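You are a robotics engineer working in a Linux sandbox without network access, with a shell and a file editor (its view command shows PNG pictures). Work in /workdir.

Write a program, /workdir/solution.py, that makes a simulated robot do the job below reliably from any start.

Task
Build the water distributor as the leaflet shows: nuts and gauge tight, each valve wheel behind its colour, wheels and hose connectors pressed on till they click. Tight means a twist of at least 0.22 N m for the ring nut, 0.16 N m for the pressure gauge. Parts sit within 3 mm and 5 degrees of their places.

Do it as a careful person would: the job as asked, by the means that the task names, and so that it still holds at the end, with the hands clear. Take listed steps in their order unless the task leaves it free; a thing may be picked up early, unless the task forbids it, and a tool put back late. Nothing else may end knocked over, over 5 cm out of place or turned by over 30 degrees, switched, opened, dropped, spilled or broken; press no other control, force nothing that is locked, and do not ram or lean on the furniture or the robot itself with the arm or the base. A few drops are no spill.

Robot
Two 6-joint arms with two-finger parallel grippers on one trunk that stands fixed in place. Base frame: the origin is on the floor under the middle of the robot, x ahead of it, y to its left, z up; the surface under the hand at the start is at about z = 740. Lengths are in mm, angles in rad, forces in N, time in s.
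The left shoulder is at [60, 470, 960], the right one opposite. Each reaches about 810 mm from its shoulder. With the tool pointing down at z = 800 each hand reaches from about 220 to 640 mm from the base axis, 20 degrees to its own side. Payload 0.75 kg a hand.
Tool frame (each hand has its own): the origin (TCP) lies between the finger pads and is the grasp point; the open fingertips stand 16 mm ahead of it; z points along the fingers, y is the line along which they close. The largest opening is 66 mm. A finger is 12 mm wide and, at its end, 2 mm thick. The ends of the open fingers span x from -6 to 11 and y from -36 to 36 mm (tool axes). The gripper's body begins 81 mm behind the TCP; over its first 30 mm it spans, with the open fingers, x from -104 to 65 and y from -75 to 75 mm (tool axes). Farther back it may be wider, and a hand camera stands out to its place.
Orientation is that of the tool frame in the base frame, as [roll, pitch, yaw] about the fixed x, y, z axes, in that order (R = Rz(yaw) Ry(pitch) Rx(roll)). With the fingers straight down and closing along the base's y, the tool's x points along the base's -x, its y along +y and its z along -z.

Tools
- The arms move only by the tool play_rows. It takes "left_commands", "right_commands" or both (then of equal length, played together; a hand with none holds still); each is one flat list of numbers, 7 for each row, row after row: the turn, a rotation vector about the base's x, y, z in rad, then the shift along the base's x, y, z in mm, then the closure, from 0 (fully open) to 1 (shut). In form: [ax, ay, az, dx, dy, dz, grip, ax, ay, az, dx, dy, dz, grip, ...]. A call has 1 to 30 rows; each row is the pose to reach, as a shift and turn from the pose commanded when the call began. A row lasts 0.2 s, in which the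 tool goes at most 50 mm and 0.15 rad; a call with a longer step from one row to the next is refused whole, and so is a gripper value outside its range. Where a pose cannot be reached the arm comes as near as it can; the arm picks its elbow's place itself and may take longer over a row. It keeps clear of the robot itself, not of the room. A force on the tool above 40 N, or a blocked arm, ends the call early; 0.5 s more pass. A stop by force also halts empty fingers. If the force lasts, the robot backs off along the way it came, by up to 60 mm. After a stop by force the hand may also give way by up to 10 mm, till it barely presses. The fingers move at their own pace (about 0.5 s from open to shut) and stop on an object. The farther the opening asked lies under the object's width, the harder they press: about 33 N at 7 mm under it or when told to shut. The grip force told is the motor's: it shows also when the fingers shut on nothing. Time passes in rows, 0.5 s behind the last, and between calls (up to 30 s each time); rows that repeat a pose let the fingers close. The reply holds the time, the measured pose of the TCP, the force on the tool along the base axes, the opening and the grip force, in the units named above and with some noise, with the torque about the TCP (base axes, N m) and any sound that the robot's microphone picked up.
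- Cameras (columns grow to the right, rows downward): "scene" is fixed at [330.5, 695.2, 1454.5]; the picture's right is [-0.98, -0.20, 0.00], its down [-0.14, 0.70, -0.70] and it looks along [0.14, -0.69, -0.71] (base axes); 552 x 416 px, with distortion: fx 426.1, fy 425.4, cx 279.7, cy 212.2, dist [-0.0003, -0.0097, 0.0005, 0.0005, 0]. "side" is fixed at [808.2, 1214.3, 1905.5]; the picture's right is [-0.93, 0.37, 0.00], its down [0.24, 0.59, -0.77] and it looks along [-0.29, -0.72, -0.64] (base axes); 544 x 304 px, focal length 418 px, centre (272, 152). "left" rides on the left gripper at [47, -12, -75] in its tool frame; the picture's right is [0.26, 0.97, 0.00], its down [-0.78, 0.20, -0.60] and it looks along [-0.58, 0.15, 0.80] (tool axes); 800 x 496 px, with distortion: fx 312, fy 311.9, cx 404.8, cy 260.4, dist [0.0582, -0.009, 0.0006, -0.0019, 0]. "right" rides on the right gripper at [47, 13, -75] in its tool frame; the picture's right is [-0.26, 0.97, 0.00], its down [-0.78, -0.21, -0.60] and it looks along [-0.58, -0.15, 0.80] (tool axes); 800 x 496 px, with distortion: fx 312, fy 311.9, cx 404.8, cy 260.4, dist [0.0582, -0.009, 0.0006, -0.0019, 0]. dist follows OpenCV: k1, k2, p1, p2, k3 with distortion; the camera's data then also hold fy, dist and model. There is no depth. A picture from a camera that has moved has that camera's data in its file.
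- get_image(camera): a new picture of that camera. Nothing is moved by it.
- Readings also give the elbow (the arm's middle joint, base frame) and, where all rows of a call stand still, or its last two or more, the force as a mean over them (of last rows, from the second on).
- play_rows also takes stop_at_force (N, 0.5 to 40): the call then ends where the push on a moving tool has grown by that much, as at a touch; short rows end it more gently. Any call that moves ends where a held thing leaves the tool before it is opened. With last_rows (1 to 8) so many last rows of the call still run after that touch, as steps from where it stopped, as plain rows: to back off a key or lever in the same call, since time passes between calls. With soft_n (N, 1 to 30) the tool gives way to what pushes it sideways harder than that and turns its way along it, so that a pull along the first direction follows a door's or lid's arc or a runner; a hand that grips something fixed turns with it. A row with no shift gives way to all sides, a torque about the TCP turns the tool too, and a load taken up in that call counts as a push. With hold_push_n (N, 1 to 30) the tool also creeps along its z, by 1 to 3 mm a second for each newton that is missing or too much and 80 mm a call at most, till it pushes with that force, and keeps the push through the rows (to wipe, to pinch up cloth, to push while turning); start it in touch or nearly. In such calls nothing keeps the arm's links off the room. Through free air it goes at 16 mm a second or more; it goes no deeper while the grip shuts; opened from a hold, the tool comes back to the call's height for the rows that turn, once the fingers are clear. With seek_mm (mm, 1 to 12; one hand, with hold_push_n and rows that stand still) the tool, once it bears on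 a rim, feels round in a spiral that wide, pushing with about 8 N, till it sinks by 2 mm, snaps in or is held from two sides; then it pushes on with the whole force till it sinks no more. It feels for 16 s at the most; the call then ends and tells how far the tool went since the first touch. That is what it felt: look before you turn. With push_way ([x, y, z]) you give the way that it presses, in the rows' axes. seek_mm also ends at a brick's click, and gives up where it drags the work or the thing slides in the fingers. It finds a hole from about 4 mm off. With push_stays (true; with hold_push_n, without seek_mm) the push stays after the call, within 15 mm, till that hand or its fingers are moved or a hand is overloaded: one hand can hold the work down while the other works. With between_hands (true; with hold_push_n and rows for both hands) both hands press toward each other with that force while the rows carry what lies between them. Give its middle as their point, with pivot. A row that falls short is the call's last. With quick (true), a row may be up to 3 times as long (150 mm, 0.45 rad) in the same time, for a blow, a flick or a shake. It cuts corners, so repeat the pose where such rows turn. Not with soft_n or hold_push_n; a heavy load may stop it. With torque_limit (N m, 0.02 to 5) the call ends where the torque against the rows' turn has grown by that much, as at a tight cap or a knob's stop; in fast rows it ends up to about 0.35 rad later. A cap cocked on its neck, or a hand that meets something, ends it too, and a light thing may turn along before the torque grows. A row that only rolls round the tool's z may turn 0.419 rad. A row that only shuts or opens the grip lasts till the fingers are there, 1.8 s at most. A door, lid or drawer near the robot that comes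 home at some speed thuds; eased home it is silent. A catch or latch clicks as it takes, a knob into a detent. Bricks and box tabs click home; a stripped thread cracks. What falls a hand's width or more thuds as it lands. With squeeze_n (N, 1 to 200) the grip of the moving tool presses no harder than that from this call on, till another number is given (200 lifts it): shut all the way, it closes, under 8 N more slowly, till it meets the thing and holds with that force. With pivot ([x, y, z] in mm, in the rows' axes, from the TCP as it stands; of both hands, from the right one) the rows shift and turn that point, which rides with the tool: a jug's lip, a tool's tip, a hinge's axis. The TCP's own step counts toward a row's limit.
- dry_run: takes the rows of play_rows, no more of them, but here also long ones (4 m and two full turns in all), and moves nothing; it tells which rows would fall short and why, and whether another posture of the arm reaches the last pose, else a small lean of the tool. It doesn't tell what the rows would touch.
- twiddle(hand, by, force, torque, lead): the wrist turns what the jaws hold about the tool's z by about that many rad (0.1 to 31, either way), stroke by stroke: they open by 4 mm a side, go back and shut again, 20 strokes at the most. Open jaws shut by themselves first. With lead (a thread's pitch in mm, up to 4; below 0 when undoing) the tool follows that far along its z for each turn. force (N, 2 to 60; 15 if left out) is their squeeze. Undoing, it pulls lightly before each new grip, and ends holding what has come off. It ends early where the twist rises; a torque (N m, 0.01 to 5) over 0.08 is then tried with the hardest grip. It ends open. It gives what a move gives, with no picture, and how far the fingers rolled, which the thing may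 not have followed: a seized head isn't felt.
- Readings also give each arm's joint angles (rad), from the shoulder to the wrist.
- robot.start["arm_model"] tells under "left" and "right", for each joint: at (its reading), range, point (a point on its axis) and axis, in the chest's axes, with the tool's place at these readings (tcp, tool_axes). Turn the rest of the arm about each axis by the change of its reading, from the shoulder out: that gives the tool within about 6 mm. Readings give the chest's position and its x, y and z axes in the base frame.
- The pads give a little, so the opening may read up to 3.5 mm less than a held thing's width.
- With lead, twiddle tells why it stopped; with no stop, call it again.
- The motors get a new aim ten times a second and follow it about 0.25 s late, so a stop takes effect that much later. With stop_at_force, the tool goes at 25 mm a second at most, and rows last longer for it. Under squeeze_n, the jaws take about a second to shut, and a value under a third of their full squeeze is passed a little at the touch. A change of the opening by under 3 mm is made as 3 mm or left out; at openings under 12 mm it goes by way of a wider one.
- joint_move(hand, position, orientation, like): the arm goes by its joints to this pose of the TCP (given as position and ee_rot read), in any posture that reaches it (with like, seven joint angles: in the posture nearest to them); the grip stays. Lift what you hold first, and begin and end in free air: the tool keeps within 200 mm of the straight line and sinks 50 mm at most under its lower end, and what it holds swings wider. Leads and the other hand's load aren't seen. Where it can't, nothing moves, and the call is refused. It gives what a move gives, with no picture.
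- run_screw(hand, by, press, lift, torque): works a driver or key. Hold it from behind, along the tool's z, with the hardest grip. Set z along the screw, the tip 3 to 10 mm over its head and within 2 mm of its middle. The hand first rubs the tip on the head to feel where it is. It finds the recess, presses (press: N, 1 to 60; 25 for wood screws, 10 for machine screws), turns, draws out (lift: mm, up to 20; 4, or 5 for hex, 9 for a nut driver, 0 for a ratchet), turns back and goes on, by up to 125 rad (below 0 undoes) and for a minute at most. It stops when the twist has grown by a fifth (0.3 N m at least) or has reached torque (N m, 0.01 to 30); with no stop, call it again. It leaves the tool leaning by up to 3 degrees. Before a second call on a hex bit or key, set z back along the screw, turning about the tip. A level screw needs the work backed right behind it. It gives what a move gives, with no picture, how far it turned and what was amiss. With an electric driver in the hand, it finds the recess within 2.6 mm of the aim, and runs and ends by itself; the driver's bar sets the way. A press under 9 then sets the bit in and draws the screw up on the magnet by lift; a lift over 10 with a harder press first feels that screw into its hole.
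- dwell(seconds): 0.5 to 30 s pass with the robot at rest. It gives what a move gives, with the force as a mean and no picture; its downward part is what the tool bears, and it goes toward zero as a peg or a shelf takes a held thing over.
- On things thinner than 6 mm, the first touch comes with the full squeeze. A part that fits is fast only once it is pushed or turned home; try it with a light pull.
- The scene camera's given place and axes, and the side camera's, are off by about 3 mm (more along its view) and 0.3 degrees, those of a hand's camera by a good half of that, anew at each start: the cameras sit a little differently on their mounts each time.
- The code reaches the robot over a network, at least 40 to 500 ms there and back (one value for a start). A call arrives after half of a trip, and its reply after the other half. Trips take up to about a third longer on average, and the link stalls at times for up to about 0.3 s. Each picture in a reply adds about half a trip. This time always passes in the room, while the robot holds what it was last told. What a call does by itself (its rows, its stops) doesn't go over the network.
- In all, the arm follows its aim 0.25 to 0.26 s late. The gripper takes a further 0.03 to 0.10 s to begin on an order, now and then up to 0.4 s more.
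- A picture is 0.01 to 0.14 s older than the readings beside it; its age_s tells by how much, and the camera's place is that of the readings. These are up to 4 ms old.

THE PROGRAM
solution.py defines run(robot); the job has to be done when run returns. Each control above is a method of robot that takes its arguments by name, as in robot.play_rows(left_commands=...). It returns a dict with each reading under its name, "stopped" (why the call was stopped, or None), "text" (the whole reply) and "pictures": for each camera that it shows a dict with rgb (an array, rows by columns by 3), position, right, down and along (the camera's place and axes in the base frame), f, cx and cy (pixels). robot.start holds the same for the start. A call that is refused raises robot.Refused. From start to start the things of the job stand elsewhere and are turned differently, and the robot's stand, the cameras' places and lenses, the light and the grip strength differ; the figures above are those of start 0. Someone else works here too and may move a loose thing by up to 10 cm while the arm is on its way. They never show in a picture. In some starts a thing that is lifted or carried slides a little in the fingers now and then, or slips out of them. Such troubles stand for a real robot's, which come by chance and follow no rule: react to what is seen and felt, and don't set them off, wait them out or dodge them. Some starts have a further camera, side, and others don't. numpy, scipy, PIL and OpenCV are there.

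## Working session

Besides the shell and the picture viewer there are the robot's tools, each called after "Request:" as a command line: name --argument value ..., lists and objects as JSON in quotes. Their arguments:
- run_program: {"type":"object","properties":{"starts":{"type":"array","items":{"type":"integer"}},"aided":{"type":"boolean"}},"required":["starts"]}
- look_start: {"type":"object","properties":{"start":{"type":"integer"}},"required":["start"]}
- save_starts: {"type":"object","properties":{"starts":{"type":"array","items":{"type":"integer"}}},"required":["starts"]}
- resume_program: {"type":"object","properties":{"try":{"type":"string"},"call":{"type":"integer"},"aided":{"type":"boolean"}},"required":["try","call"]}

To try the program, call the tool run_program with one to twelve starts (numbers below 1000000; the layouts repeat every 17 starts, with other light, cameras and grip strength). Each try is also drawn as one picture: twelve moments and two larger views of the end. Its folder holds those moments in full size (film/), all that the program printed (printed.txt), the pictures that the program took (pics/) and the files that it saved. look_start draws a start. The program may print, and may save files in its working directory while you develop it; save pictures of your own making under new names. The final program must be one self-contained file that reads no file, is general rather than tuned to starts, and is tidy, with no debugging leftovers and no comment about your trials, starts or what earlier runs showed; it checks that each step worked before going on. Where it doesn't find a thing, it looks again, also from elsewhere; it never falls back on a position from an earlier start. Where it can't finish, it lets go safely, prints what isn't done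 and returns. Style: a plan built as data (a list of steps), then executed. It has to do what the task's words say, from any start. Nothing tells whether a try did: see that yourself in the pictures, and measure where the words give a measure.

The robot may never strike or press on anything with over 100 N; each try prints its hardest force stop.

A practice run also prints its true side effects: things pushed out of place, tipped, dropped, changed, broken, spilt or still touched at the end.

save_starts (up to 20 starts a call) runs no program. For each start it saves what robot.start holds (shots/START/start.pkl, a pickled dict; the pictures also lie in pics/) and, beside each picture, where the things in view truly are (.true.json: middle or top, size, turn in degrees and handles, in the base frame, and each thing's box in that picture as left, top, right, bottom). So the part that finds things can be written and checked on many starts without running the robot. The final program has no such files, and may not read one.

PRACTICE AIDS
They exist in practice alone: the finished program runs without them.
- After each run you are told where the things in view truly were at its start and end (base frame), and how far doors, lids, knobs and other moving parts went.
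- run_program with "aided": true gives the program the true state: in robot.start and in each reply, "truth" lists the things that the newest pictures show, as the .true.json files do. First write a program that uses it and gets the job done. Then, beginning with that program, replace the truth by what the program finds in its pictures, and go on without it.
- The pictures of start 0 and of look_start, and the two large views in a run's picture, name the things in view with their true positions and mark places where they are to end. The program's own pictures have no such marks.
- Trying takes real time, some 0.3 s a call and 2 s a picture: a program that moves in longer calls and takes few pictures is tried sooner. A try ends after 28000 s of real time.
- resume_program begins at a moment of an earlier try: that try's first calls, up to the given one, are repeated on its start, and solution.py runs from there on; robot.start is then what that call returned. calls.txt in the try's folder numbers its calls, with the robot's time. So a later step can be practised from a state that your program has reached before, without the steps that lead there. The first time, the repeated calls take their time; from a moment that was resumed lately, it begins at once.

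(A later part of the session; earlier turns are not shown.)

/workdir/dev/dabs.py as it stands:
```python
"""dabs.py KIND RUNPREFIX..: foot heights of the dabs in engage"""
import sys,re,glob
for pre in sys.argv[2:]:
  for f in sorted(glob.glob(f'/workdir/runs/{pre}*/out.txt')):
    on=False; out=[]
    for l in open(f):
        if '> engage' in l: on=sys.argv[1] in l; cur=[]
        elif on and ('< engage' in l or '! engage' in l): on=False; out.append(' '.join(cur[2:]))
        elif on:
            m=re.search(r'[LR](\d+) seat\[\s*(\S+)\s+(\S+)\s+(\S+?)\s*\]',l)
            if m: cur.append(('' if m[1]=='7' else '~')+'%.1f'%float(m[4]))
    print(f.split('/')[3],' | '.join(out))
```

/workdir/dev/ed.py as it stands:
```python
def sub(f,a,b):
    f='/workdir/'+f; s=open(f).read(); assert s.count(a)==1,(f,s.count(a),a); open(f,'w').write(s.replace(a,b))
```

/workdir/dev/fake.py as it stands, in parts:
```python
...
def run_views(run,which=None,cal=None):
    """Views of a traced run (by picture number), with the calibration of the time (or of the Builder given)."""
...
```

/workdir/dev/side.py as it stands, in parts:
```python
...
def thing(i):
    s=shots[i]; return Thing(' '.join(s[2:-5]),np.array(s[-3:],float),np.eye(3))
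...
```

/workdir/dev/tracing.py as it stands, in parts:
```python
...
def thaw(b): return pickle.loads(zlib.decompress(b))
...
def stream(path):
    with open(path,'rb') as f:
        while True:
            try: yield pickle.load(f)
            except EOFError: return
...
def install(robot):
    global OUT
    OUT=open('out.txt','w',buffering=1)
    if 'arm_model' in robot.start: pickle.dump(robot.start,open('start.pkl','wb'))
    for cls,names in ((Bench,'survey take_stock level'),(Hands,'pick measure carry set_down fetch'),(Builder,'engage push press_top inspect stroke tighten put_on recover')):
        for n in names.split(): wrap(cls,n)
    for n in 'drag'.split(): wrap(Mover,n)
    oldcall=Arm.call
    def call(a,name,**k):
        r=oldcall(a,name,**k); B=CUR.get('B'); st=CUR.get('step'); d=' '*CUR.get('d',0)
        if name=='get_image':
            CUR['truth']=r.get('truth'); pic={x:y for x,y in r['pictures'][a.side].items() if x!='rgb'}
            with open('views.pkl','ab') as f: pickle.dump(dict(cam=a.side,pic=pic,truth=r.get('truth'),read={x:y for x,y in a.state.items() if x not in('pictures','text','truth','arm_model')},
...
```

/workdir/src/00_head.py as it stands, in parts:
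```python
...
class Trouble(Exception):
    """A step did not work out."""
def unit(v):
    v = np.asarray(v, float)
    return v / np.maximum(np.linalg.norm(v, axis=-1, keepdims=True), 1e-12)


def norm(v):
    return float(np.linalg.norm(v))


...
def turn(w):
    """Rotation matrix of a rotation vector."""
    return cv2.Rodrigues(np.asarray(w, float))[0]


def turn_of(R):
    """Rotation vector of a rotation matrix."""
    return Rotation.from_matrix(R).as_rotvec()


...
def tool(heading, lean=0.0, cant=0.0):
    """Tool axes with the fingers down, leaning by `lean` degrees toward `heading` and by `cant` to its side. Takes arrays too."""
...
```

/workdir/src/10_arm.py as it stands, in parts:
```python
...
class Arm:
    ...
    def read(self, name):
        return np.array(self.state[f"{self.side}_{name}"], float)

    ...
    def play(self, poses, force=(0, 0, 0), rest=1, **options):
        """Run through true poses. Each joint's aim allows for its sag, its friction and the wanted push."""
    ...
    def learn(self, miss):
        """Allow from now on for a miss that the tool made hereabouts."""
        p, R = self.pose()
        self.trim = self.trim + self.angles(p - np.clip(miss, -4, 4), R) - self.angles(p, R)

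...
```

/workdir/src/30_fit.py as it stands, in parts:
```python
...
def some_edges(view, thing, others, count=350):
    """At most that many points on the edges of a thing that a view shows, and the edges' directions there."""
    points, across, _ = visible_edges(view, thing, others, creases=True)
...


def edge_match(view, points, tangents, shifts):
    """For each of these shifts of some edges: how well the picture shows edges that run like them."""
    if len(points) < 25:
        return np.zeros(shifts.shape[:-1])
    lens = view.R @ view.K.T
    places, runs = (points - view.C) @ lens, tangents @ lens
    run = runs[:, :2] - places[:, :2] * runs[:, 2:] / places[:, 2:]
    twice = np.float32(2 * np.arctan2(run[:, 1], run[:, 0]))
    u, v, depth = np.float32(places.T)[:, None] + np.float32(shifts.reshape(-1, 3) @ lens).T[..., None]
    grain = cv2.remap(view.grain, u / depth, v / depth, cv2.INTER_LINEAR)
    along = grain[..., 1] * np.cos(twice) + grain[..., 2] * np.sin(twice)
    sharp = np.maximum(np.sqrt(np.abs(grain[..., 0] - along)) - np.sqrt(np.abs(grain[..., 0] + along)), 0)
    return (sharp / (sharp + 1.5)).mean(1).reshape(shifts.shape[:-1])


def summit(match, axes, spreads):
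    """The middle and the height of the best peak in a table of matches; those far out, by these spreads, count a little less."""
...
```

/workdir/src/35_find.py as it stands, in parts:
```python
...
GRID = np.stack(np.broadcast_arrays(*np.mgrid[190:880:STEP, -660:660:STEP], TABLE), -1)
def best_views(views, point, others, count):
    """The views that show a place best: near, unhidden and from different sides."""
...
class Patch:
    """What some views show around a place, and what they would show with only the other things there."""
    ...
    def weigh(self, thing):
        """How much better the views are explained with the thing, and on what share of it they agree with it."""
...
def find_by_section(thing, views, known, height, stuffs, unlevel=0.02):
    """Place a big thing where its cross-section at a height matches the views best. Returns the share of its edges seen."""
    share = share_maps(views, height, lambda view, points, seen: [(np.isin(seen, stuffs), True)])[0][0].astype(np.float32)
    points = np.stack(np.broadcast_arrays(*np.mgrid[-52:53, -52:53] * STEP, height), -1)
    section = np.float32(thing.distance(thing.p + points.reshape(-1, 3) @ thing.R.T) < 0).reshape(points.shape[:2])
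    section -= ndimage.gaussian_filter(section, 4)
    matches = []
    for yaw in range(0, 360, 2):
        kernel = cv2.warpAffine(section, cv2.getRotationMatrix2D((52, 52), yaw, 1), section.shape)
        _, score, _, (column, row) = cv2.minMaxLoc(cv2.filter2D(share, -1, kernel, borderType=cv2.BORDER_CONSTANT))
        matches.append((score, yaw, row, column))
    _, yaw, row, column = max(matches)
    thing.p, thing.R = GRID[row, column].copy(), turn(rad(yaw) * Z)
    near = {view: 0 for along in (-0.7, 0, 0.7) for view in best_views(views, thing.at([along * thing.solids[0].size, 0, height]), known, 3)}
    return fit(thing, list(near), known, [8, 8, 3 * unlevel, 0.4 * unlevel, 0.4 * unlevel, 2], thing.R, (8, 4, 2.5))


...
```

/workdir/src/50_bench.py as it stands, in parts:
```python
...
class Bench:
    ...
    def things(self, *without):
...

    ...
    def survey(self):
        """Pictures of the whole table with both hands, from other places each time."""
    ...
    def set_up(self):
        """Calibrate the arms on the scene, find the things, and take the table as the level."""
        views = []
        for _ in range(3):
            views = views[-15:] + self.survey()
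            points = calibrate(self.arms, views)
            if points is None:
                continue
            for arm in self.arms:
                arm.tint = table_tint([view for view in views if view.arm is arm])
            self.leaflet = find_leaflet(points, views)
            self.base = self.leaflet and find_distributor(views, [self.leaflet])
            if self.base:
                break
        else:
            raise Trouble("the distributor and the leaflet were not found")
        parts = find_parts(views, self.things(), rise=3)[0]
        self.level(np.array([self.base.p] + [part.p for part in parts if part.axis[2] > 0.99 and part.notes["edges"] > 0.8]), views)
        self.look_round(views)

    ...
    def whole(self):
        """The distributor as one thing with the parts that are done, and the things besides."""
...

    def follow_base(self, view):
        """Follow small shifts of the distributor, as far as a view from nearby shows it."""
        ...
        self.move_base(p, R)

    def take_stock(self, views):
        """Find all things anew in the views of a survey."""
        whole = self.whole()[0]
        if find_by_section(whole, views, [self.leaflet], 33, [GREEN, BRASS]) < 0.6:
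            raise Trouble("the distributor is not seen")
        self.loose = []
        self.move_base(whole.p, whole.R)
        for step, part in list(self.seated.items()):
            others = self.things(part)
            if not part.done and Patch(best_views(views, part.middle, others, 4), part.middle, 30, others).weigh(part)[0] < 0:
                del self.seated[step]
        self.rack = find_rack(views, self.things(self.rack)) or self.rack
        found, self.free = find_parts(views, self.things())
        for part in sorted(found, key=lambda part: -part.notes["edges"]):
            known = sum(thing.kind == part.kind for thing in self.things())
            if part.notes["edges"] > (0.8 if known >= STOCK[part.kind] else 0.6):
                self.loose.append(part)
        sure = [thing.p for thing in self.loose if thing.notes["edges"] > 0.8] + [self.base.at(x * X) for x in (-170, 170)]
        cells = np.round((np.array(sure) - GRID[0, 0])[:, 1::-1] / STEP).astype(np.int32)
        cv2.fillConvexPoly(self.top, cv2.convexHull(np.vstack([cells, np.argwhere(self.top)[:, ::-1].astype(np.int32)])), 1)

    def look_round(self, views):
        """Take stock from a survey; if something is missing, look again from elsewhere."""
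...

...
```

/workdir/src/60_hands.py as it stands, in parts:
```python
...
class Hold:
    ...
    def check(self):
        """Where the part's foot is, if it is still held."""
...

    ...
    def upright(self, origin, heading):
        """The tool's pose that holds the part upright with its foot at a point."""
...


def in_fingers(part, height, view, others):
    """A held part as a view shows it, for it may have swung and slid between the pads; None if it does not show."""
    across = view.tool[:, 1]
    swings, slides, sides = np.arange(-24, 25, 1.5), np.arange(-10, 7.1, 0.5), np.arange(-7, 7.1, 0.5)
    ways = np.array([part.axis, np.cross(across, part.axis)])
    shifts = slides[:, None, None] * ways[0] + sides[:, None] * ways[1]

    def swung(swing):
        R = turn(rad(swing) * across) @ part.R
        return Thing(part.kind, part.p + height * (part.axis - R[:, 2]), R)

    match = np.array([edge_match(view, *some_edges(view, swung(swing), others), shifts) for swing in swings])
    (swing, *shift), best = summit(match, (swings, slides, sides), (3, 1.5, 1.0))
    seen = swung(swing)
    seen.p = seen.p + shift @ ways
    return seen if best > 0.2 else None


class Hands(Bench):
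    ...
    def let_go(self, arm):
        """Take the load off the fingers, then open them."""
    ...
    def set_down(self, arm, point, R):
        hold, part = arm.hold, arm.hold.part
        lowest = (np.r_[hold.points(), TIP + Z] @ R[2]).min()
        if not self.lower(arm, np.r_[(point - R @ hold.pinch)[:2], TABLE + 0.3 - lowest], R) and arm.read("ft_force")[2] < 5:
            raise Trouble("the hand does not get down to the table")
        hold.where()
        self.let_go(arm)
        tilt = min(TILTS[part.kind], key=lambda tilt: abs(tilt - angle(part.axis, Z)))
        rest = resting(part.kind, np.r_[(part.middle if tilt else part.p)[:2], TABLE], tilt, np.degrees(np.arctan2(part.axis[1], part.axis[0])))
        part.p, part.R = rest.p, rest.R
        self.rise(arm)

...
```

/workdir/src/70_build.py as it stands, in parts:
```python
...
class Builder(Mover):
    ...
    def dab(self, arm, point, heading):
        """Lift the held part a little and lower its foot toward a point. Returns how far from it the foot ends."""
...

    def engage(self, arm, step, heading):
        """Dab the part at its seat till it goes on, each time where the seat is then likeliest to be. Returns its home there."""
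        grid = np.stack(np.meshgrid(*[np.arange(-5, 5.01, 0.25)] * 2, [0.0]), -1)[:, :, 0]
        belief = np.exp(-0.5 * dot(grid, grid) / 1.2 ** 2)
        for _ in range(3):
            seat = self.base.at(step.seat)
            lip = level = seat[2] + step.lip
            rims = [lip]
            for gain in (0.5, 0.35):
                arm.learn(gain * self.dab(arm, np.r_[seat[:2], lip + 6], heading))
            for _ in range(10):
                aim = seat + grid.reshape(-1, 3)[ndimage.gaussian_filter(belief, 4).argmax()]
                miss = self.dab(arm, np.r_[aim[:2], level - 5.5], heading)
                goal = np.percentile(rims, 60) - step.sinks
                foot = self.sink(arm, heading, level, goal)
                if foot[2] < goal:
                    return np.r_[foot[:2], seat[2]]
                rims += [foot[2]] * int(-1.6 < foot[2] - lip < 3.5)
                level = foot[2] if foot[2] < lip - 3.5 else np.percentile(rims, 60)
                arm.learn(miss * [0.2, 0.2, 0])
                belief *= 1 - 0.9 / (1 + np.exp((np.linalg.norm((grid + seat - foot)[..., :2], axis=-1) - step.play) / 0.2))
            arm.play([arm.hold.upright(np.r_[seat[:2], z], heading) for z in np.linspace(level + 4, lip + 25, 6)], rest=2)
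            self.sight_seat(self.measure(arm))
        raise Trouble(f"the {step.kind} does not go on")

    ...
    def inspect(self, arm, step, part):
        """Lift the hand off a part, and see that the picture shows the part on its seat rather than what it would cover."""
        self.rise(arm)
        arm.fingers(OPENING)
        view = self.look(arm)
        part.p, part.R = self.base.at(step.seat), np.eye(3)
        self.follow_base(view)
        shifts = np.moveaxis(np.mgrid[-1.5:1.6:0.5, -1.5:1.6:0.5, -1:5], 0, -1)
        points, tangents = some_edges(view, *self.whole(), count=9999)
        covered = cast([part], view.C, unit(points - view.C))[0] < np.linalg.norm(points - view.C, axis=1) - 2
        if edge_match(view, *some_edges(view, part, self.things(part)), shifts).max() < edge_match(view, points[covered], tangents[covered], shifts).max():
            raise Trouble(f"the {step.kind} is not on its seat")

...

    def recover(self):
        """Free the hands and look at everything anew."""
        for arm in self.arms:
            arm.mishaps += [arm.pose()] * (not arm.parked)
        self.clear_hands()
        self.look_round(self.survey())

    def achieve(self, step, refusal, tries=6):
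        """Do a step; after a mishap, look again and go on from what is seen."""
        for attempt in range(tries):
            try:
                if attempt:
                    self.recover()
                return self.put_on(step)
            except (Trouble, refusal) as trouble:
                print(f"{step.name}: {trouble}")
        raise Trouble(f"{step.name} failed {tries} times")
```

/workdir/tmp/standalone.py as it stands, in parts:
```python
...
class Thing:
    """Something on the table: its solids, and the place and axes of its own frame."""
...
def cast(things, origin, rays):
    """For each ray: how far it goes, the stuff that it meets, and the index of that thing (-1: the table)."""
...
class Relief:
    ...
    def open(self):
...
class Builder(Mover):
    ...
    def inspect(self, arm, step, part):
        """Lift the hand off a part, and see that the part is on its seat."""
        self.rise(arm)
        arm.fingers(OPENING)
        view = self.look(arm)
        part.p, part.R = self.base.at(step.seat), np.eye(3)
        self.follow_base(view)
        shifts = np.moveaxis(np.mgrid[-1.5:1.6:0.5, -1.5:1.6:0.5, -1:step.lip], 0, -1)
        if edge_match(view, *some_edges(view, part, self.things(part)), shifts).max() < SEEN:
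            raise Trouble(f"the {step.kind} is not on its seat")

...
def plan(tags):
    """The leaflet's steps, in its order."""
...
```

```bash
cd /workdir && cp -r src tmp/src_045 && python3 - <<'E'
import sys; sys.path.insert(0,'dev')
from ed import sub
f='src/60_hands.py'
sub(f,'''    swings, slides, sides = np.arange(-24, 25, 1.5), np.arange(-10, 7.1, 0.5), np.arange(-7, 7.1, 0.5)
    ways = np.array([part.axis, np.cross(across, part.axis)])
    shifts = slides[:, None, None] * ways[0] + sides[:, None] * ways[1]
''','''    swings, *slides = np.arange(-24, 25, 1.5), np.arange(-10, 7.1, 0.5), np.arange(-6, 6.1, 0.5), np.arange(-1.5, 1.6, 0.5)
    ways = np.array([part.axis, np.cross(across, part.axis), across])
    shifts = np.stack(np.meshgrid(*slides, indexing="ij"), -1) @ ways
''')
sub(f,"swung(swing), others), shifts)","swung(swing), others, 250), shifts)")
sub(f,"summit(match, (swings, slides, sides), (3, 1.5, 1.0))","summit(match, (swings, *slides), (1.5, 1, 1, 1))")
sub(f,'''        for _ in range(3):
            slant = hold.slant
''','''        for _ in range(3):
            hold.check()
            slant = hold.slant
''')
f='src/70_build.py'
sub(f,'''            lip = level = seat[2] + step.lip
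            rims = [lip]
            for gain in (0.5, 0.35):
                arm.learn(gain * self.dab(arm, np.r_[seat[:2], lip + 6], heading))
''','''            lip = level = self.find_lip(arm, step, heading)
            rims = [lip]
''')
sub(f,'''                if foot[2] < goal:
                    return np.r_[foot[:2], seat[2]]
''','''                if norm((foot - seat)[:2]) > 6:
                    break
                if foot[2] < goal:
                    return np.r_[foot[:2], lip - step.lip]
''')
sub(f,'''            arm.play([arm.hold.upright(np.r_[seat[:2], z], heading) for z in np.linspace(level + 4, lip + 25, 6)], rest=2)
''','''            arm.play([arm.hold.upright(np.r_[foot[:2], z], heading) for z in np.linspace(foot[2] + 4, lip + 25, 6)], rest=2)
''')
sub(f,'''    def engage(self''','''    def find_lip(self, arm, step, heading):
        """Trim the aim in the air over a seat. Returns the height of the seat's lip, by touch where the part sinks but little."""
        lip = self.base.at(step.seat) + step.lip * Z
        for gain in (0.5, 0.35):
            miss = self.dab(arm, lip + 7 * Z, heading)
            if miss[2] > 6:
                raise Trouble(f"something is in the way of the {step.kind}")
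            arm.learn(gain * miss)
        if step.sinks < 4:
            return lip[2] - 5.5 + self.dab(arm, lip + 5.5 * (tool(heading)[:, 1] - Z), heading)[2]
        return lip[2]

    def engage(self''')
sub(f,'''        """Lift the hand off a part, and see that the picture shows the part on its seat rather than what it would cover."""
''','''        """Lift the hand off a part, and see that the part is on its seat."""
''')
s=open(f).read(); a=s.index("        shifts = np.moveaxis(np.mgrid[-1.5"); b=s.index('            raise Trouble(f"the {step.kind} is not on its seat")')
open(f,'w').write(s[:a]+"        if self.evidence(step, view) < 0:\n"+s[b:])
sub(f,'''            self.let_go(arm)
            fast = arm.clicked
''','''            if not step.clicks and proud > 7:
                self.loose.append(self.seated.pop(step))
                raise Trouble(f"the {step.kind} does not slide in")
            self.let_go(arm)
            fast = arm.clicked
''')
sub(f,'''    def recover(self):
        """Free the hands and look at everything anew."""
''','''    def recover(self, step):
        """Free the hands and look at everything anew, also whether a part is on the step's seat."""
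''')
sub(f,'''        self.look_round(self.survey())
''','''        self.seated.setdefault(step, Thing(step.kind, self.base.at(step.seat), np.eye(3)))
        self.look_round(self.survey())
''')
sub(f,"self.recover()","self.recover(step)")
f='src/50_bench.py'
sub(f,'''    def take_stock(self''','''    def evidence(self, step, view):
        """By how much a view shows a step's part on its seat better than it shows what the part would cover."""
        part, (whole, others) = self.seated[step], self.whole()
        part.p, part.R = self.base.at(step.seat), np.eye(3)
        points, tangents = some_edges(view, whole, [thing for thing in others if thing is not part], count=9999)
        covered = cast([part], view.C, unit(points - view.C))[0] < np.linalg.norm(points - view.C, axis=1) - 2
        shifts = np.moveaxis(np.mgrid[-1.5:1.6:0.5, -1.5:1.6:0.5, -1:min(step.lip - 1, 14)], 0, -1)
        return (edge_match(view, *some_edges(view, part, self.things(part)), shifts).max()
                - edge_match(view, points[covered], tangents[covered], shifts).max())

    def take_stock(self''')
sub(f,'''            others = self.things(part)
            if not part.done and Patch(best_views(views, part.middle, others, 4), part.middle, 30, others).weigh(part)[0] < 0:
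''','''            if not part.done and sum(self.evidence(step, view) for view in best_views(views, part.middle, self.things(part), 5)) <= 0:
''')
E
cat > dev/evid.py <<'E'
"""evid.py RUN: evidence for all steps in the surveys of a run (with the base pose of the next snapshot)"""
import sys; sys.path.insert(0,'/workdir/dev')
from tracing import *
from fake import run_views
for run in sys.argv[1:]:
    E=[(e['why'][0],e['step'],e['read']['clock']) for e in stream(f'/workdir/runs/{run}/views.pkl')]; groups=[]
    for i,e in enumerate(E):
        if e[0]=='survey':
            if not i or E[i-1][0]!='survey': groups.append([])
            groups[-1].append(i)
    for g in groups[1:3]:
        t=E[g[-1]][2]; B=thaw(min((s for s in stream(f'/workdir/runs/{run}/snaps.pkl') if s[0]>=t),key=lambda s:s[0])[2]); arms,V=run_views(run,set(g[:30]),cal=B)
        steps=plan(B.base.notes['tags']); done=[s.name for s,p in B.seated.items() if p.done]; out=[]
        for i,st in enumerate(steps):
            if i>len(done)+1 or i<len(done)-2 : continue
            B.seated={s:Thing(s.kind,B.base.at(s.seat),np.eye(3),done=s is not st) for s in steps if s.name in done or s is st}; p=B.seated[st]
            out.append('%s%s %s'%('+' if st.name in done else '-',st.name,[int(100*B.evidence(st,v)) for v in best_views(V,p.middle,B.things(p),5)]))
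        print(run,*out,sep='\n   ')
E
python3 dev/evid.py 045_start15 045_start12 044_start1 044_start4
```

```text
045_start15
   +insert 1 [25, 3, -6, 48, 41]
   -insert 2 [-25, -13, 2, 26, 38]
   -insert 3 [-42, -33, -46, -38, 33]
045_start15
   +insert 2 [-31, -27, -36, -24, -36]
   +insert 3 [5, 5, -4, 2, 40]
   -insert 4 [-39, -27, -38, 35, 22]
   -ring nut 1 [-32, -25, -14, -19, -22]
045_start12
   +insert 2 [0, 8, 9, 9, 35]
   +insert 3 [14, 6, 5, 39, 45]
   -insert 4 [-40, -28, 37, -54, 21]
   -ring nut 1 [-18, -24, -17, -15, -20]
045_start12
   +hose connector 2 [33, 20, 9, 19, 18]
   +hose connector 3 [24, 15, 18, 15, 15]
   -hose connector 4 [-39, -18, -37, -19, -17]
044_start1
   +blue wheel [38, 42, 41, 21, 26]
   +yellow wheel [40, 41, 41, 34, 34]
   -white wheel [-35, -44, -45, -48, -30]
   -hose connector 1 [-14, -29, -10, -17, -17]
044_start4
   -insert 1 [-41, -30, -36, 35, 25]
   -insert 2 [-37, -28, -39, -33, 29]
044_start4
   +insert 4 [49, -1, 14, 36, 41]
   +ring nut 1 [15, 8, 13, 14, 14]
   -ring nut 2 [-13, -19, -9, -17, -10]
   -ring nut 3 [-20, -15, -3, -18, -19]
```

```bash
cd /workdir && python3 - <<'E'
import sys; sys.path.insert(0,'dev')
from ed import sub
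f='src/50_bench.py'
sub(f,'''        return (edge_match(view, *some_edges(view, part, self.things(part)), shifts).max()
                - edge_match(view, points[covered], tangents[covered], shifts).max())
''','''        there = edge_match(view, *some_edges(view, part, self.things(part)), shifts).max()
        bare = edge_match(view, points[covered], tangents[covered], shifts[:, :, :3]).max()
        return there and there - (bare or 0.3)
''')
sub('src/30_fit.py',"if len(points) < 25:","if len(points) < 12:")
E
python3 dev/evid.py 045_start15 045_start12 044_start1 044_start4
cat > dev/insp.py <<'E'
import sys; sys.path.insert(0,'/workdir/dev')
from tracing import *
from fake import run_views
for run in sys.argv[1:]:
    E=[e['why'] for e in stream(f'/workdir/runs/{run}/views.pkl')]
    arms,V=run_views(run,{i for i,w in enumerate(E) if w[0]=='inspect'}); R={}; A=[]
    for v in V:
        B=thaw(v.e['B']); st=[s for s in B.seated if s.name==v.e['step']][0]; part=B.seated[st]; part.p,part.R=B.base.at(st.seat),np.eye(3); B.follow_base(v)
        R.setdefault(st.kind.split()[-1][:3],[]).append('%d'%(100*B.evidence(st,v)))
        steps=plan(B.base.notes['tags']); i=[s.name for s in steps].index(st.name); part.done=True
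        if i<16:
            n=steps[i+1]; B.seated[n]=Thing(n.kind,B.base.at(n.seat),np.eye(3)); A.append('%s%d'%(n.kind[:1],100*B.evidence(n,v)))
    print(run,*[k+' '+' '.join(x) for k,x in R.items()],'\n  ABSENT',*A)
E
python3 dev/insp.py 045_start15 045_start12 045_start6 045_start16 044_start1 044_start4
```

```text
045_start15
   +insert 1 [26, 3, -6, 5, 0]
   -insert 2 [-22, -12, 2, -4, -16]
   -insert 3 [-42, -33, -46, -38, -34]
045_start15
   +insert 2 [-31, -27, -36, -24, -36]
   +insert 3 [7, 7, -4, 2, 8]
   -insert 4 [-39, -27, -38, -31, -53]
   -ring nut 1 [-32, -25, -14, -19, -22]
045_start12
   +insert 2 [4, 9, 9, 9, 4]
   +insert 3 [16, 9, 8, 5, 8]
   -insert 4 [-40, -28, -29, -54, -54]
   -ring nut 1 [-18, -24, -17, -14, -20]
045_start12
   +hose connector 2 [33, 20, 9, 19, 22]
   +hose connector 3 [24, 15, 18, 16, 15]
   -hose connector 4 [-39, -15, -37, -19, -17]
044_start1
   +blue wheel [38, 45, 41, 21, 26]
   +yellow wheel [40, 46, 42, 34, 34]
   -white wheel [-35, -44, -45, -48, -30]
   -hose connector 1 [-14, -14, -10, -7, -17]
044_start4
   -insert 1 [-41, -30, -36, -32, -43]
   -insert 2 [-37, -28, -39, -33, -38]
044_start4
   +insert 4 [7, 0, 14, 0, 6]
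   +ring nut 1 [17, 9, 14, 14, 14]
   -ring nut 2 [-13, -19, -9, -16, -10]
   -ring nut 3 [-20, -15, -3, -18, -19]
045_start15 ins 29 -13 -8 -38 27 
  ABSENT i-24 i-30 i-11 i-34 i-31
045_start12 ins 26 18 20 28 nut 16 24 39 32 gau 37 whe 42 38 43 38 con 28 24 25 
  ABSENT i24 i-27 i0 n-8 n-21 n-30 n-25 g-45 r-25 b-32 y-23 w-41 c-32 c-31 c-28 c-27
045_start6 ins 17 21 29 24 nut 24 22 35 42 gau 59 whe 42 30 47 41 con 27 28 30 29 
  ABSENT i-44 i-42 i-50 n0 n-13 n-28 n-34 g0 r-34 b-25 y-30 w-48 c0 c-10 c-35 c-36
045_start16 ins 31 22 23 22 nut 26 19 28 39 gau 43 whe 40 48 42 38 con 26 29 22 40 
  ABSENT i-22 i-39 i-38 n0 n-16 n-32 n-26 g0 r-12 b-29 y-35 w-34 c0 c-18 c-31 c-29
044_start1 ins 29 33 32 24 nut 28 29 21 26 gau 48 whe 45 40 46 36 con 26 16 30 27 
  ABSENT i-25 i-23 i-47 n2 n-12 n-19 n-26 g0 r-27 b-25 y-40 w-50 c0 c-16 c-28 c-34
044_start4 ins 22 16 17 15 nut 20 22 20 22 gau 53 whe 37 36 25 26 con 21 20 28 29 
  ABSENT i-30 i-28 i-49 n-16 n-23 n-24 n-21 g0 r-31 b-20 y-24 w-39 c0 c-25 c-27 c-29
```

```bash
cd /workdir && python3 - <<'E'
import sys; sys.path.insert(0,'dev')
from ed import sub
sub('src/70_build.py',"if self.evidence(step, view) < 0:","if self.evidence(step, view) <= 0:")
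sub('dev/tracing.py',"(Bench,'survey take_stock level')","(Bench,'survey take_stock level evidence')")
sub('dev/tracing.py',"'engage push","'engage find_lip push")
E
cp dev/stub_full.py solution.py; cat solution.py; timeout 500 python3 dev/sim.py 2 2>&1 | tail -3; df -h /workdir | tail -1; du -sh runs
```

```text
import sys; sys.path.insert(0,'/workdir/dev')
from tracing import *
def run(robot):
    install(robot); B=Builder(robot); B.set_up(); finish(B,tries=2)
    if not arm.anchored:
           ^^^^^^^^^^^^
AttributeError: 'Arm' object has no attribute 'anchored'. Did you mean: 'anchor'?
/dev/vda        252G  3.8G   78G   5% /
2.1G	runs
```

Request:
run_program --starts '[12,15,104,105,109,112]' --aided true

```text
start 12: the program ran to its end; ended at 1737 s after 905 calls; force stops 0; side effects: none; picture: runs/048_start12/film.png
truly, at the start (base frame, mm): water distributor middle [479.0, -78.0, 767.0], turned -91.0 degrees; valve insert middle [305.0, 139.0, 761.0], turned 57.0 degrees; valve insert middle [631.0, -110.0, 761.0], turned -131.0 degrees; valve insert middle [643.0, 38.0, 761.0], turned 16.0 degrees; valve insert middle [313.0, -92.0, 761.0], turned 131.0 degrees; ring nut middle [376.0, -104.0, 747.0], turned -101.0 degrees; ring nut middle [351.0, -188.0, 747.0], turned -85.0 degrees; ring nut middle [341.0, -259.0, 747.0], turned -82.0 degrees; ring nut middle [465.0, -408.0, 747.0], turned -96.0 degrees; pressure gauge middle [394.0, 213.0, 755.0], turned -129.0 degrees; red valve wheel middle [641.0, 141.0, 749.0], turned -89.0 degrees; blue valve wheel middle [465.0, 141.0, 749.0], turned -129.0 degrees; yellow valve wheel middle [585.0, 163.0, 749.0], turned -107.0 degrees; white valve wheel middle [550.0, 239.0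, 749.0], turned 56.0 degrees; hose connector middle [573.0, -296.0, 762.0], turned -95.0 degrees; hose connector middle [430.0, -300.0, 762.0], turned -95.0 degrees
truly, at the end (base frame, mm): water distributor middle [479.0, -78.0, 767.0], turned -90.0 degrees; valve insert middle [513.0, -77.0, 800.0], turned -4.0 degrees; valve insert middle [513.0, -144.0, 800.0], turned -101.0 degrees; valve insert middle [511.0, -210.0, 800.0], turned -44.0 degrees; valve insert middle [514.0, -12.0, 800.0], turned -123.0 degrees; ring nut middle [512.0, -210.0, 792.0], turned -56.0 degrees; ring nut middle [513.0, -12.0, 792.0], turned -119.0 degrees; ring nut middle [512.0, -144.0, 792.0], turned -129.0 degrees; ring nut middle [513.0, -78.0, 792.0], turned -83.0 degrees; pressure gauge middle [514.0, 54.0, 793.0], turned -154.0 degrees; red valve wheel middle [514.0, -12.0, 820.0], turned -119.0 degrees; blue valve wheel middle [513.0, -77.0, 820.0], turned -100.0 degrees; yellow valve wheel middle [513.0, -144.0, 820.0], turned -76.0 degrees; white valve wheel middle [511.0, -210.0, 820.0], turned 84.0 degrees; hose connector middle [459.0, -11.0, 792.0], turned -130.0 degrees; hose connector middle [459.0, -77.0, 793.0], turned -154.0 degrees
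done 17 cpu 71

start 15: the program ran to its end; ended at 2241 s after 1073 calls; force stops 0; side effects: none; picture: runs/048_start15/film.png
truly, at the start (base frame, mm): water distributor middle [558.0, -13.0, 767.0], turned -92.0 degrees; valve insert middle [341.0, 141.0, 761.0], turned 176.0 degrees; valve insert middle [332.0, 72.0, 761.0], turned 52.0 degrees; valve insert middle [463.0, -2.0, 750.0], turned 64.0 degrees; valve insert middle [301.0, -103.0, 761.0], turned 72.0 degrees; ring nut middle [337.0, -31.0, 747.0], turned -93.0 degrees; ring nut middle [439.0, -40.0, 747.0], turned 108.0 degrees; ring nut middle [426.0, -109.0, 747.0], turned -93.0 degrees; ring nut middle [324.0, -217.0, 747.0], turned -77.0 degrees; pressure gauge middle [344.0, 263.0, 755.0], turned -84.0 degrees; red valve wheel middle [642.0, 350.0, 749.0], turned -92.0 degrees; blue valve wheel middle [439.0, 245.0, 749.0], turned 33.0 degrees; yellow valve wheel middle [561.0, 267.0, 749.0], turned -79.0 degrees; white valve wheel middle [415.0, 331.0, 749.0], turned -57.0 degrees; hose connector middle [475.0, -246.0, 756.0], turned -126.0 degrees; hose connector middle [475.0, -333.0, 762.0], turned -76.0 degrees
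truly, at the end (base frame, mm): water distributor middle [524.0, -30.0, 767.0], turned -87.0 degrees; valve insert middle [560.0, -94.0, 800.0], turned 43.0 degrees; valve insert middle [555.0, 38.0, 800.0], turned 6.0 degrees; valve insert middle [565.0, -160.0, 800.0], turned 152.0 degrees; valve insert middle [558.0, -28.0, 800.0], turned -3.0 degrees; ring nut middle [554.0, 38.0, 792.0], turned -1.0 degrees; ring nut middle [564.0, -160.0, 792.0], turned -173.0 degrees; ring nut middle [561.0, -94.0, 792.0], turned -5.0 degrees; ring nut middle [558.0, -28.0, 792.0], turned -133.0 degrees; pressure gauge middle [551.0, 104.0, 793.0], turned -105.0 degrees; red valve wheel middle [555.0, 38.0, 820.0], turned -170.0 degrees; blue valve wheel middle [558.0, -28.0, 820.0], turned 107.0 degrees; yellow valve wheel middle [560.0, -94.0, 820.0], turned 115.0 degrees; white valve wheel middle [565.0, -160.0, 820.0], turned 16.0 degrees; hose connector middle [510.0, -162.0, 793.0], turned -168.0 degrees; hose connector middle [504.0, -31.0, 793.0], turned -136.0 degrees
insert 3: the insert is not where it was
done 17 cpu 90

start 104: the program ran to its end; ended at 1784 s after 788 calls; force stops 0; side effects: none; picture: runs/048_start104/film.png
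truly, at the start (base frame, mm): water distributor middle [507.0, 103.0, 767.0], turned -90.0 degrees; valve insert middle [411.0, 130.0, 761.0], turned 39.0 degrees; valve insert middle [415.0, 270.0, 761.0], turned -30.0 degrees; valve insert middle [617.0, -55.0, 761.0], turned -29.0 degrees; valve insert middle [318.0, 197.0, 761.0], turned -127.0 degrees; ring nut middle [336.0, 98.0, 747.0], turned -97.0 degrees; ring nut middle [400.0, 2.0, 747.0], turned 115.0 degrees; ring nut middle [325.0, -70.0, 747.0], turned -66.0 degrees; ring nut middle [381.0, -136.0, 747.0], turned -77.0 degrees; pressure gauge middle [355.0, 423.0, 755.0], turned -74.0 degrees; red valve wheel middle [634.0, 443.0, 749.0], turned -101.0 degrees; blue valve wheel middle [467.0, 352.0, 749.0], turned -93.0 degrees; yellow valve wheel middle [619.0, 362.0, 749.0], turned -84.0 degrees; white valve wheel middle [577.0, 442.0, 749.0], turned 175.0 degrees; hose connector middle [457.0, -146.0, 762.0], turned -73.0 degrees; hose connector middle [433.0, -231.0, 756.0], turned -28.0 degrees
truly, at the end (base frame, mm): water distributor middle [507.0, 104.0, 767.0], turned -90.0 degrees; valve insert middle [540.0, 38.0, 800.0], turned -6.0 degrees; valve insert middle [540.0, 105.0, 800.0], turned 135.0 degrees; valve insert middle [540.0, -28.0, 800.0], turned -63.0 degrees; valve insert middle [541.0, 171.0, 800.0], turned -8.0 degrees; ring nut middle [541.0, 170.0, 792.0], turned -81.0 degrees; ring nut middle [541.0, 104.0, 792.0], turned 120.0 degrees; ring nut middle [541.0, 38.0, 792.0], turned 25.0 degrees; ring nut middle [541.0, -28.0, 792.0], turned -11.0 degrees; pressure gauge middle [541.0, 236.0, 793.0], turned -158.0 degrees; red valve wheel middle [541.0, 171.0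, 820.0], turned -132.0 degrees; blue valve wheel middle [540.0, 105.0, 820.0], turned 178.0 degrees; yellow valve wheel middle [683.0, 386.0, 749.0], turned -88.0 degrees; white valve wheel middle [577.0, 442.0, 749.0], turned 175.0 degrees; hose connector middle [457.0, -146.0, 762.0], turned -73.0 degrees; hose connector middle [433.0, -231.0, 756.0], turned -28.0 degrees
yellow wheel: the yellow wheel is not where it was
yellow wheel: the distributor is not seen
STOP yellow wheel failed 2 times
done 11 cpu 50

start 105: the program ran to its end; ended at 1898 s after 816 calls; force stops 0; side effects: none; picture: runs/048_start105/film.png
truly, at the start (base frame, mm): water distributor middle [433.0, 49.0, 767.0], turned -93.0 degrees; valve insert middle [642.0, 239.0, 761.0], turned 133.0 degrees; valve insert middle [408.0, 479.0, 761.0], turned -165.0 degrees; valve insert middle [565.0, 13.0, 761.0], turned -18.0 degrees; valve insert middle [557.0, -111.0, 761.0], turned 6.0 degrees; ring nut middle [284.0, 38.0, 747.0], turned -103.0 degrees; ring nut middle [315.0, -54.0, 747.0], turned -89.0 degrees; ring nut middle [319.0, -114.0, 747.0], turned -101.0 degrees; ring nut middle [335.0, -182.0, 747.0], turned -108.0 degrees; pressure gauge middle [307.0, 339.0, 755.0], turned -99.0 degrees; red valve wheel middle [560.0, 334.0, 749.0], turned -134.0 degrees; blue valve wheel middle [386.0, 305.0, 749.0], turned 111.0 degrees; yellow valve wheel middle [476.0, 332.0, 749.0], turned -79.0 degrees; white valve wheel middle [347.0, 402.0, 749.0], turned -63.0 degrees; hose connector middle [532.0, -188.0, 762.0], turned -72.0 degrees; hose connector middle [414.0, -190.0, 762.0], turned -98.0 degrees
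truly, at the end (base frame, mm): water distributor middle [431.0, 50.0, 767.0], turned -93.0 degrees; valve insert middle [468.0, 115.0, 800.0], turned -6.0 degrees; ring nut middle [468.0, 115.0, 792.0], turned -84.0 degrees; ring nut middle [465.0, 49.0, 792.0], turned 12.0 degrees; ring nut middle [459.0, -83.0, 792.0], turned 2.0 degrees; ring nut middle [462.0, -17.0, 792.0], turned 167.0 degrees; pressure gauge middle [471.0, 181.0, 793.0], turned -57.0 degrees; red valve wheel middle [468.0, 115.0, 820.0], turned -44.0 degrees; blue valve wheel middle [465.0, 49.0, 820.0], turned 22.0 degrees; yellow valve wheel middle [462.0, -18.0, 820.0], turned -177.0 degrees; white valve wheel middle [459.0, -83.0, 820.0], turned -3.0 degrees; hose connector middle [411.0, 51.0, 793.0], turned -133.0 degrees; hose connector middle [408.0, -15.0, 793.0], turned -68.0 degrees; hose connector middle [405.0, -80.0, 793.0], turned 179.0 degrees; hose connector middle [414.0, 117.0, 794.0], turned -105.0 degrees; valve block middle [323.0, 180.0, 750.0], turned -90.0 degrees
done 17 cpu 61

start 109: the program ran to its end; ended at 1906 s after 951 calls; force stops 1, the hardest at 40 N; side effects: none; picture: runs/048_start109/film.png
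truly, at the start (base frame, mm): water distributor middle [510.0, 21.0, 767.0], turned -92.0 degrees; valve insert middle [684.0, 258.0, 761.0], turned 179.0 degrees; valve insert middle [432.0, 447.0, 761.0], turned 95.0 degrees; valve insert middle [622.0, 236.0, 761.0], turned -39.0 degrees; valve insert middle [311.0, 103.0, 761.0], turned 67.0 degrees; ring nut middle [350.0, -9.0, 747.0], turned -107.0 degrees; ring nut middle [330.0, -73.0, 747.0], turned -69.0 degrees; ring nut middle [361.0, -150.0, 747.0], turned -75.0 degrees; ring nut middle [357.0, -228.0, 747.0], turned -115.0 degrees; pressure gauge middle [388.0, 325.0, 755.0], turned -63.0 degrees; red valve wheel middle [647.0, 307.0, 749.0], turned 171.0 degrees; blue valve wheel middle [444.0, 240.0, 749.0], turned -109.0 degrees; yellow valve wheel middle [552.0, 258.0, 749.0], turned -106.0 degrees; white valve wheel middle [495.0, 353.0, 749.0], turned -98.0 degrees; hose connector middle [467.0, -256.0, 756.0], turned -162.0 degrees; hose connector middle [449.0, -335.0, 762.0], turned -79.0 degrees
truly, at the end (base frame, mm): water distributor middle [509.0, 23.0, 767.0], turned -92.0 degrees; valve insert middle [538.0, -109.0, 800.0], turned -165.0 degrees; valve insert middle [545.0, 89.0, 800.0], turned -24.0 degrees; valve insert middle [543.0, 22.0, 800.0], turned -8.0 degrees; valve insert middle [541.0, -43.0, 800.0], turned 62.0 degrees; ring nut middle [545.0, 88.0, 792.0], turned 13.0 degrees; ring nut middle [543.0, 22.0, 792.0], turned 22.0 degrees; ring nut middle [541.0, -44.0, 792.0], turned 85.0 degrees; ring nut middle [538.0, -109.0, 792.0], turned -157.0 degrees; pressure gauge middle [548.0, 154.0, 793.0], turned -87.0 degrees; red valve wheel middle [545.0, 89.0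, 820.0], turned 111.0 degrees; blue valve wheel middle [543.0, 22.0, 820.0], turned -19.0 degrees; yellow valve wheel middle [541.0, -43.0, 820.0], turned -61.0 degrees; white valve wheel middle [538.0, -109.0, 820.0], turned 80.0 degrees; hose connector middle [484.0, -108.0, 793.0], turned 168.0 degrees; hose connector middle [489.0, 24.0, 793.0], turned 132.0 degrees
insert 4: the hand did not arrive (stopped in row 5 (left hand): the force on the tool passed its limit at 40 N (the readings are from after the stop); the commanded pose is now the measured one)
done 17 cpu 69

start 112: the program ran to its end; ended at 1877 s after 910 calls; force stops 0; side effects: none; picture: runs/048_start112/film.png
truly, at the start (base frame, mm): water distributor middle [507.0, 3.0, 767.0], turned -90.0 degrees; valve insert middle [671.0, 313.0, 761.0], turned -124.0 degrees; valve insert middle [416.0, 188.0, 761.0], turned 148.0 degrees; valve insert middle [632.0, 84.0, 761.0], turned 57.0 degrees; valve insert middle [307.0, -26.0, 761.0], turned -173.0 degrees; ring nut middle [398.0, -10.0, 747.0], turned -82.0 degrees; ring nut middle [382.0, -105.0, 747.0], turned -95.0 degrees; ring nut middle [368.0, -161.0, 747.0], turned -90.0 degrees; ring nut middle [402.0, -222.0, 747.0], turned 126.0 degrees; pressure gauge middle [331.0, 278.0, 755.0], turned -109.0 degrees; red valve wheel middle [548.0, 327.0, 749.0], turned -98.0 degrees; blue valve wheel middle [436.0, 244.0, 749.0], turned -100.0 degrees; yellow valve wheel middle [496.0, 226.0, 749.0], turned -73.0 degrees; white valve wheel middle [438.0, 308.0, 749.0], turned -109.0 degrees; hose connector middle [483.0, -262.0, 756.0], turned 2.0 degrees; hose connector middle [352.0, -297.0, 762.0],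 turned -118.0 degrees
truly, at the end (base frame, mm): water distributor middle [489.0, -21.0, 767.0], turned -89.0 degrees; valve insert middle [522.0, -20.0, 800.0], turned -109.0 degrees; valve insert middle [525.0, -152.0, 800.0], turned -15.0 degrees; valve insert middle [524.0, -86.0, 800.0], turned 87.0 degrees; valve insert middle [522.0, 47.0, 800.0], turned -99.0 degrees; ring nut middle [523.0, -20.0, 792.0], turned -27.0 degrees; ring nut middle [522.0, 46.0, 792.0], turned -43.0 degrees; ring nut middle [524.0, -86.0, 792.0], turned -116.0 degrees; ring nut middle [525.0, -152.0, 792.0], turned 44.0 degrees; pressure gauge middle [520.0, 112.0, 793.0], turned -134.0 degrees; red valve wheel middle [522.0, 47.0, 820.0], turned -38.0 degrees; blue valve wheel middle [522.0, -20.0, 820.0], turned -71.0 degrees; yellow valve wheel middle [524.0, -86.0, 820.0], turned -14.0 degrees; white valve wheel middle [525.0, -152.0, 820.0], turned -137.0 degrees; hose connector middle [471.0, -153.0, 793.0], turned 166.0 degrees; hose connector middle [469.0, -87.0, 793.0], turned 153.0 degrees
done 17 cpu 64
```

```bash
cd /workdir; grep -n -B22 -A8 'passed its limit' runs/048_start109/out.txt | head -42 | cut -c1-170; python3 - <<'E'
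import sys; sys.path.insert(0,'/workdir/dev')
from tracing import *
from fake import run_views
run='048_start104'
E=[(e['why'][0]) for e in stream(f'runs/{run}/views.pkl')]; g=[i for i,e in enumerate(E) if e=='survey' and i>60]
B=thaw(list(stream(f'runs/{run}/snaps.pkl'))[-1][2]); arms,V=run_views(run,set(g),cal=B); w=B.whole()[0]; print(w.p,len(V))
print(find_by_section(w,V,[B.leaflet],33,[GREEN,BRASS]),w.p,np.degrees(turn_of(w.R)),np.degrees(turn_of(B.base.R)))
E
```

```text
266-  . 346 L8 seat[ 0.5 -2.2 14.6] h-45.1 l53.1 F [-5.  7.  4.] T [ 0.1   0.07 -0.01] w12.7 
267-  . 348 L7 seat[ 1.2  0.4 11.7] h-45.1 l52.5 F [-1.  3.  4.] T [ 0.14  0.12 -0.04] w12.7 
268- < engage [ 538.2 -107.5  778.9]
269- > push L [ 534.3 -104.4  814. ] [3]
270-  . 349 L2 seat[ 1.7 -0.  10.7] h-45.2 l52.8 F [ 1. -2.  6.] T [ 0.09  0.04 -0.03] w12.7 
271-  . 350 L2 seat[1.5 0.2 9.2] h-45.0 l52.5 F [ 0. -1. 11.] T [ 0.13 -0.01 -0.01] w12.7 
272-  . 351 L2 seat[ 1.3 -0.   5.1] h-45.0 l52.8 F [ 6. -7. 16.] T [0.07 0.   0.01] w12.7 
273-  . 352 L2 seat[1.  0.1 2.3] h-45.1 l52.5 F [-2.  2. 20.] T [-0.08 -0.07  0.04] w12.7 
274-  . 353 L2 seat[ 0.8 -0.3  0.7] h-45.2 l52.6 F [ 3. -5. 18.] T [-0.19 -0.17  0.02] w12.7 left hand out of reach, approached as far as the arm can: row 1 (row 1: joint
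275- < push 0.80
276- . 354 L2 seat[ 0.8 -0.2  0.6] h-45.2 l52.6 F [ 4. -5. 17.] T [-0.16 -0.19 -0.04] w12.7 
277- . 355 L3 seat[ -4.7   6.1 -19.8] h-45.1 l50.1 F [ 2. -2. 16.] T [-0.07  0.09  0.04] w26.6 
278- > inspect L insert 4 insert[ 538.2 -107.5  790.7] t0
279-  . 357 L7 [521.7 -87.9 787. ] h-45.1 l45.0 F [  8. -10.   4.] T [ 0.03 -0.06 -0.04] w26.6 
280-  . 363 L3 [519.8 -89.2 787.6] h-45.3 l45.0 F [ 3. -6.  8.] T [ 0.36 -0.22  0.5 ] w43.6 
281-  . pic 41 left 
282-    summit follow_base [0.2 0.9 0.1] m0.29 bg0.13
283-  > evidence insert 4 View
284-  < evidence 0.05
285-   seated TRUE [540.0, -112.0, 800.0] tilt 1 (off [ 1.9 -4.4  0. ])
286- > press_top insert 4 insert[ 538.1 -107.6  779. ] t0
287-  . 364 L0 [519.8 -89.1 787.8] h-45.3 l45.0 F [ 1. -2.  2.] T [ 0.51 -0.23  0.62] w43.6 
288:  . 366 L28 [514.7 -90.7 794.6] h-45.2 l45.0 F [-8.  8.  2.] T [-0.03  0.1   0.05] w43.4 stops so far: 1, the hardest at 40 N | stopped in row 5 (left hand): the forc
289: ! press_top the hand did not arrive (stopped in row 5 (left hand): the force on the tool passed its limit at 40 N (the readings are from after the stop); the command
290:! put_on the hand did not arrive (stopped in row 5 (left hand): the force on the tool passed its limit at 40 N (the readings are from after the stop); the commanded p
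291-> recover insert 4
292- . 367 L2 [515.8 -96.6 801.6] h-45.8 l46.1 F [-4.  4. -2.] T [-0.07  0.03  0.07] w65.9 stops so far: 1, the hardest at 40 N
293- . 368 L3 [515.9 -96.7 801.9] h-45.8 l46.1 F [-4.  4. -2.] T [-0.09 -0.04 -0.01] w65.8 stops so far: 1, the hardest at 40 N
294- . 370 L7 [ 521.2 -104.   862.9] h-46.3 l48.3 F [ 2. -5. -4.] T [-0.09 -0.04  0.03] w66.0 stops so far: 1, the hardest at 40 N
295- > survey
296-  . 372 L3 [ 521.2 -104.   862.9] h-46.3 l48.3 F [ 1. -3. -4.] T [-0.09 -0.02  0.03] w66.0 stops so far: 1, the hardest at 40 N
297-  . 372 L0 [ 521.2 -104.   862.8] h-46.3 l48.3 F [ 3. -4. -1.] T [0.11 0.07 0.02] w66.0 stops so far: 1, the hardest at 40 N
298-  . 377 L21 [213.9 289.  921. ] h-10.1 l15.1 F [ 3. -3.  1.] T [-0.06  0.   -0.03] w66.0 stops so far: 1, the hardest at 40 N
[509.2  105.73 740.  ] 30
0.510475651189128 [499.57 105.5  740.  ] [  0.     0.   -90.72] [  0.     0.   -89.68]
```

```bash
cd /workdir && grep -h 'out of reach' runs/048_start109/out.txt | cut -c90-400; python3 - <<'E'
import sys; sys.path.insert(0,'dev')
from ed import sub
sub('src/35_find.py','''    thing.p, thing.R = GRID[row, column].copy(), turn(rad(yaw) * Z)
    near = {view: 0 for along in (-0.7, 0, 0.7) for view in best_views(views, thing.at([along * thing.solids[0].size, 0, height]), known, 3)}
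    return fit(thing, list(near), known, [8, 8, 3 * unlevel, 0.4 * unlevel, 0.4 * unlevel, 2], thing.R, (8, 4, 2.5))
''','''    R, fits = turn(rad(yaw) * Z), []
    for thing.p, thing.R in [(thing.p, thing.R)] + [(GRID[row, column] + side * R[:, 1], R) for side in (0, -7, 7)]:
        near = {view: 0 for along in (-0.7, 0, 0.7) for view in best_views(views, thing.at([along * thing.solids[0].size, 0, height]), known, 3)}
        share = fit(thing, list(near), known, [8, 8, 3 * unlevel, 0.4 * unlevel, 0.4 * unlevel, 2], thing.R, (8, 4, 2.5))
        fits.append((share, thing.p, thing.R))
    share, thing.p, thing.R = max(fits, key=lambda f: f[0])
    return share
''')
E
cat > dev/resurvey.py <<'E'
"""resurvey.py RUN..: redo take_stock for the later surveys of a run"""
import sys; sys.path.insert(0,'/workdir/dev')
import lib
from tracing import *
from fake import run_views
old=lib.fit
def f(t,*a):
    r=old(t,*a)
    if t.kind in('distributor','rack'): print('%s%.2f%s'%(t.kind[0],r,np.round(t.p[:2])),end=' ')
    return r
lib.fit=f
for run in sys.argv[1:]:
    E=[(e['why'][0],e['step'],e['read']['clock']) for e in stream(f'/workdir/runs/{run}/views.pkl')]; groups=[]
    for i,e in enumerate(E):
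        if e[0]=='survey':
            if not i or E[i-1][0]!='survey': groups.append([])
            groups[-1].append(i)
    for g in groups[1:3]:
        t=E[g[-1]][2]; B=thaw(min((s for s in stream(f'/workdir/runs/{run}/snaps.pkl') if s[0]>=t),key=lambda s:s[0])[2]); arms,V=run_views(run,set(g[:30]),cal=B)
        print(run,end=' '); B.take_stock(V); print(len(B.loose)+len(B.seated))
E
python3 dev/resurvey.py 048_start104 045_start12 044_start1 044_start4
```

```text
left hand out of reach, approached as far as the arm can: row 1 (row 1: joint 2 at its end (1 is at the shoulder); short by 9.0 mm and 0.017 rad)
048_start104 d0.90[509. 106.] d0.51[500. 106.] d0.35[488. 106.] d0.91[509. 106.] r0.00[0. 0.] r0.98[374. 232.] r0.96[374. 232.] r0.98[374. 232.] 17
045_start12 d0.95[478. -83.] d0.95[478. -83.] d0.95[478. -83.] d0.95[478. -83.] r0.00[0. 0.] r0.93[373.  27.] r0.57[369.  27.] r0.90[373.  27.] 17
045_start12 d0.89[479. -82.] d0.90[479. -82.] d0.38[463. -81.] d0.90[479. -82.] r0.00[0. 0.] r0.99[373.  26.] r0.99[373.  26.] r0.99[373.  26.] 17
044_start1 d0.92[515.  21.] d0.70[512.  21.] d0.36[494.  20.] d0.92[515.  21.] r0.00[0. 0.] r1.00[370. 133.] r0.51[364. 133.] r0.99[370. 133.] 17
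044_start4 d0.93[513. 101.] d0.93[513. 101.] d0.93[513. 101.] d0.93[513. 101.] r0.00[0. 0.] r0.99[424. 234.] r0.97[424. 234.] r0.49[435. 234.] 17
044_start4 d0.93[514. 101.] d0.93[514. 101.] d0.67[509. 101.] d0.93[514. 101.] r0.00[0. 0.] r0.54[430. 234.] r0.85[424. 234.] r0.65[435. 234.] 17
```

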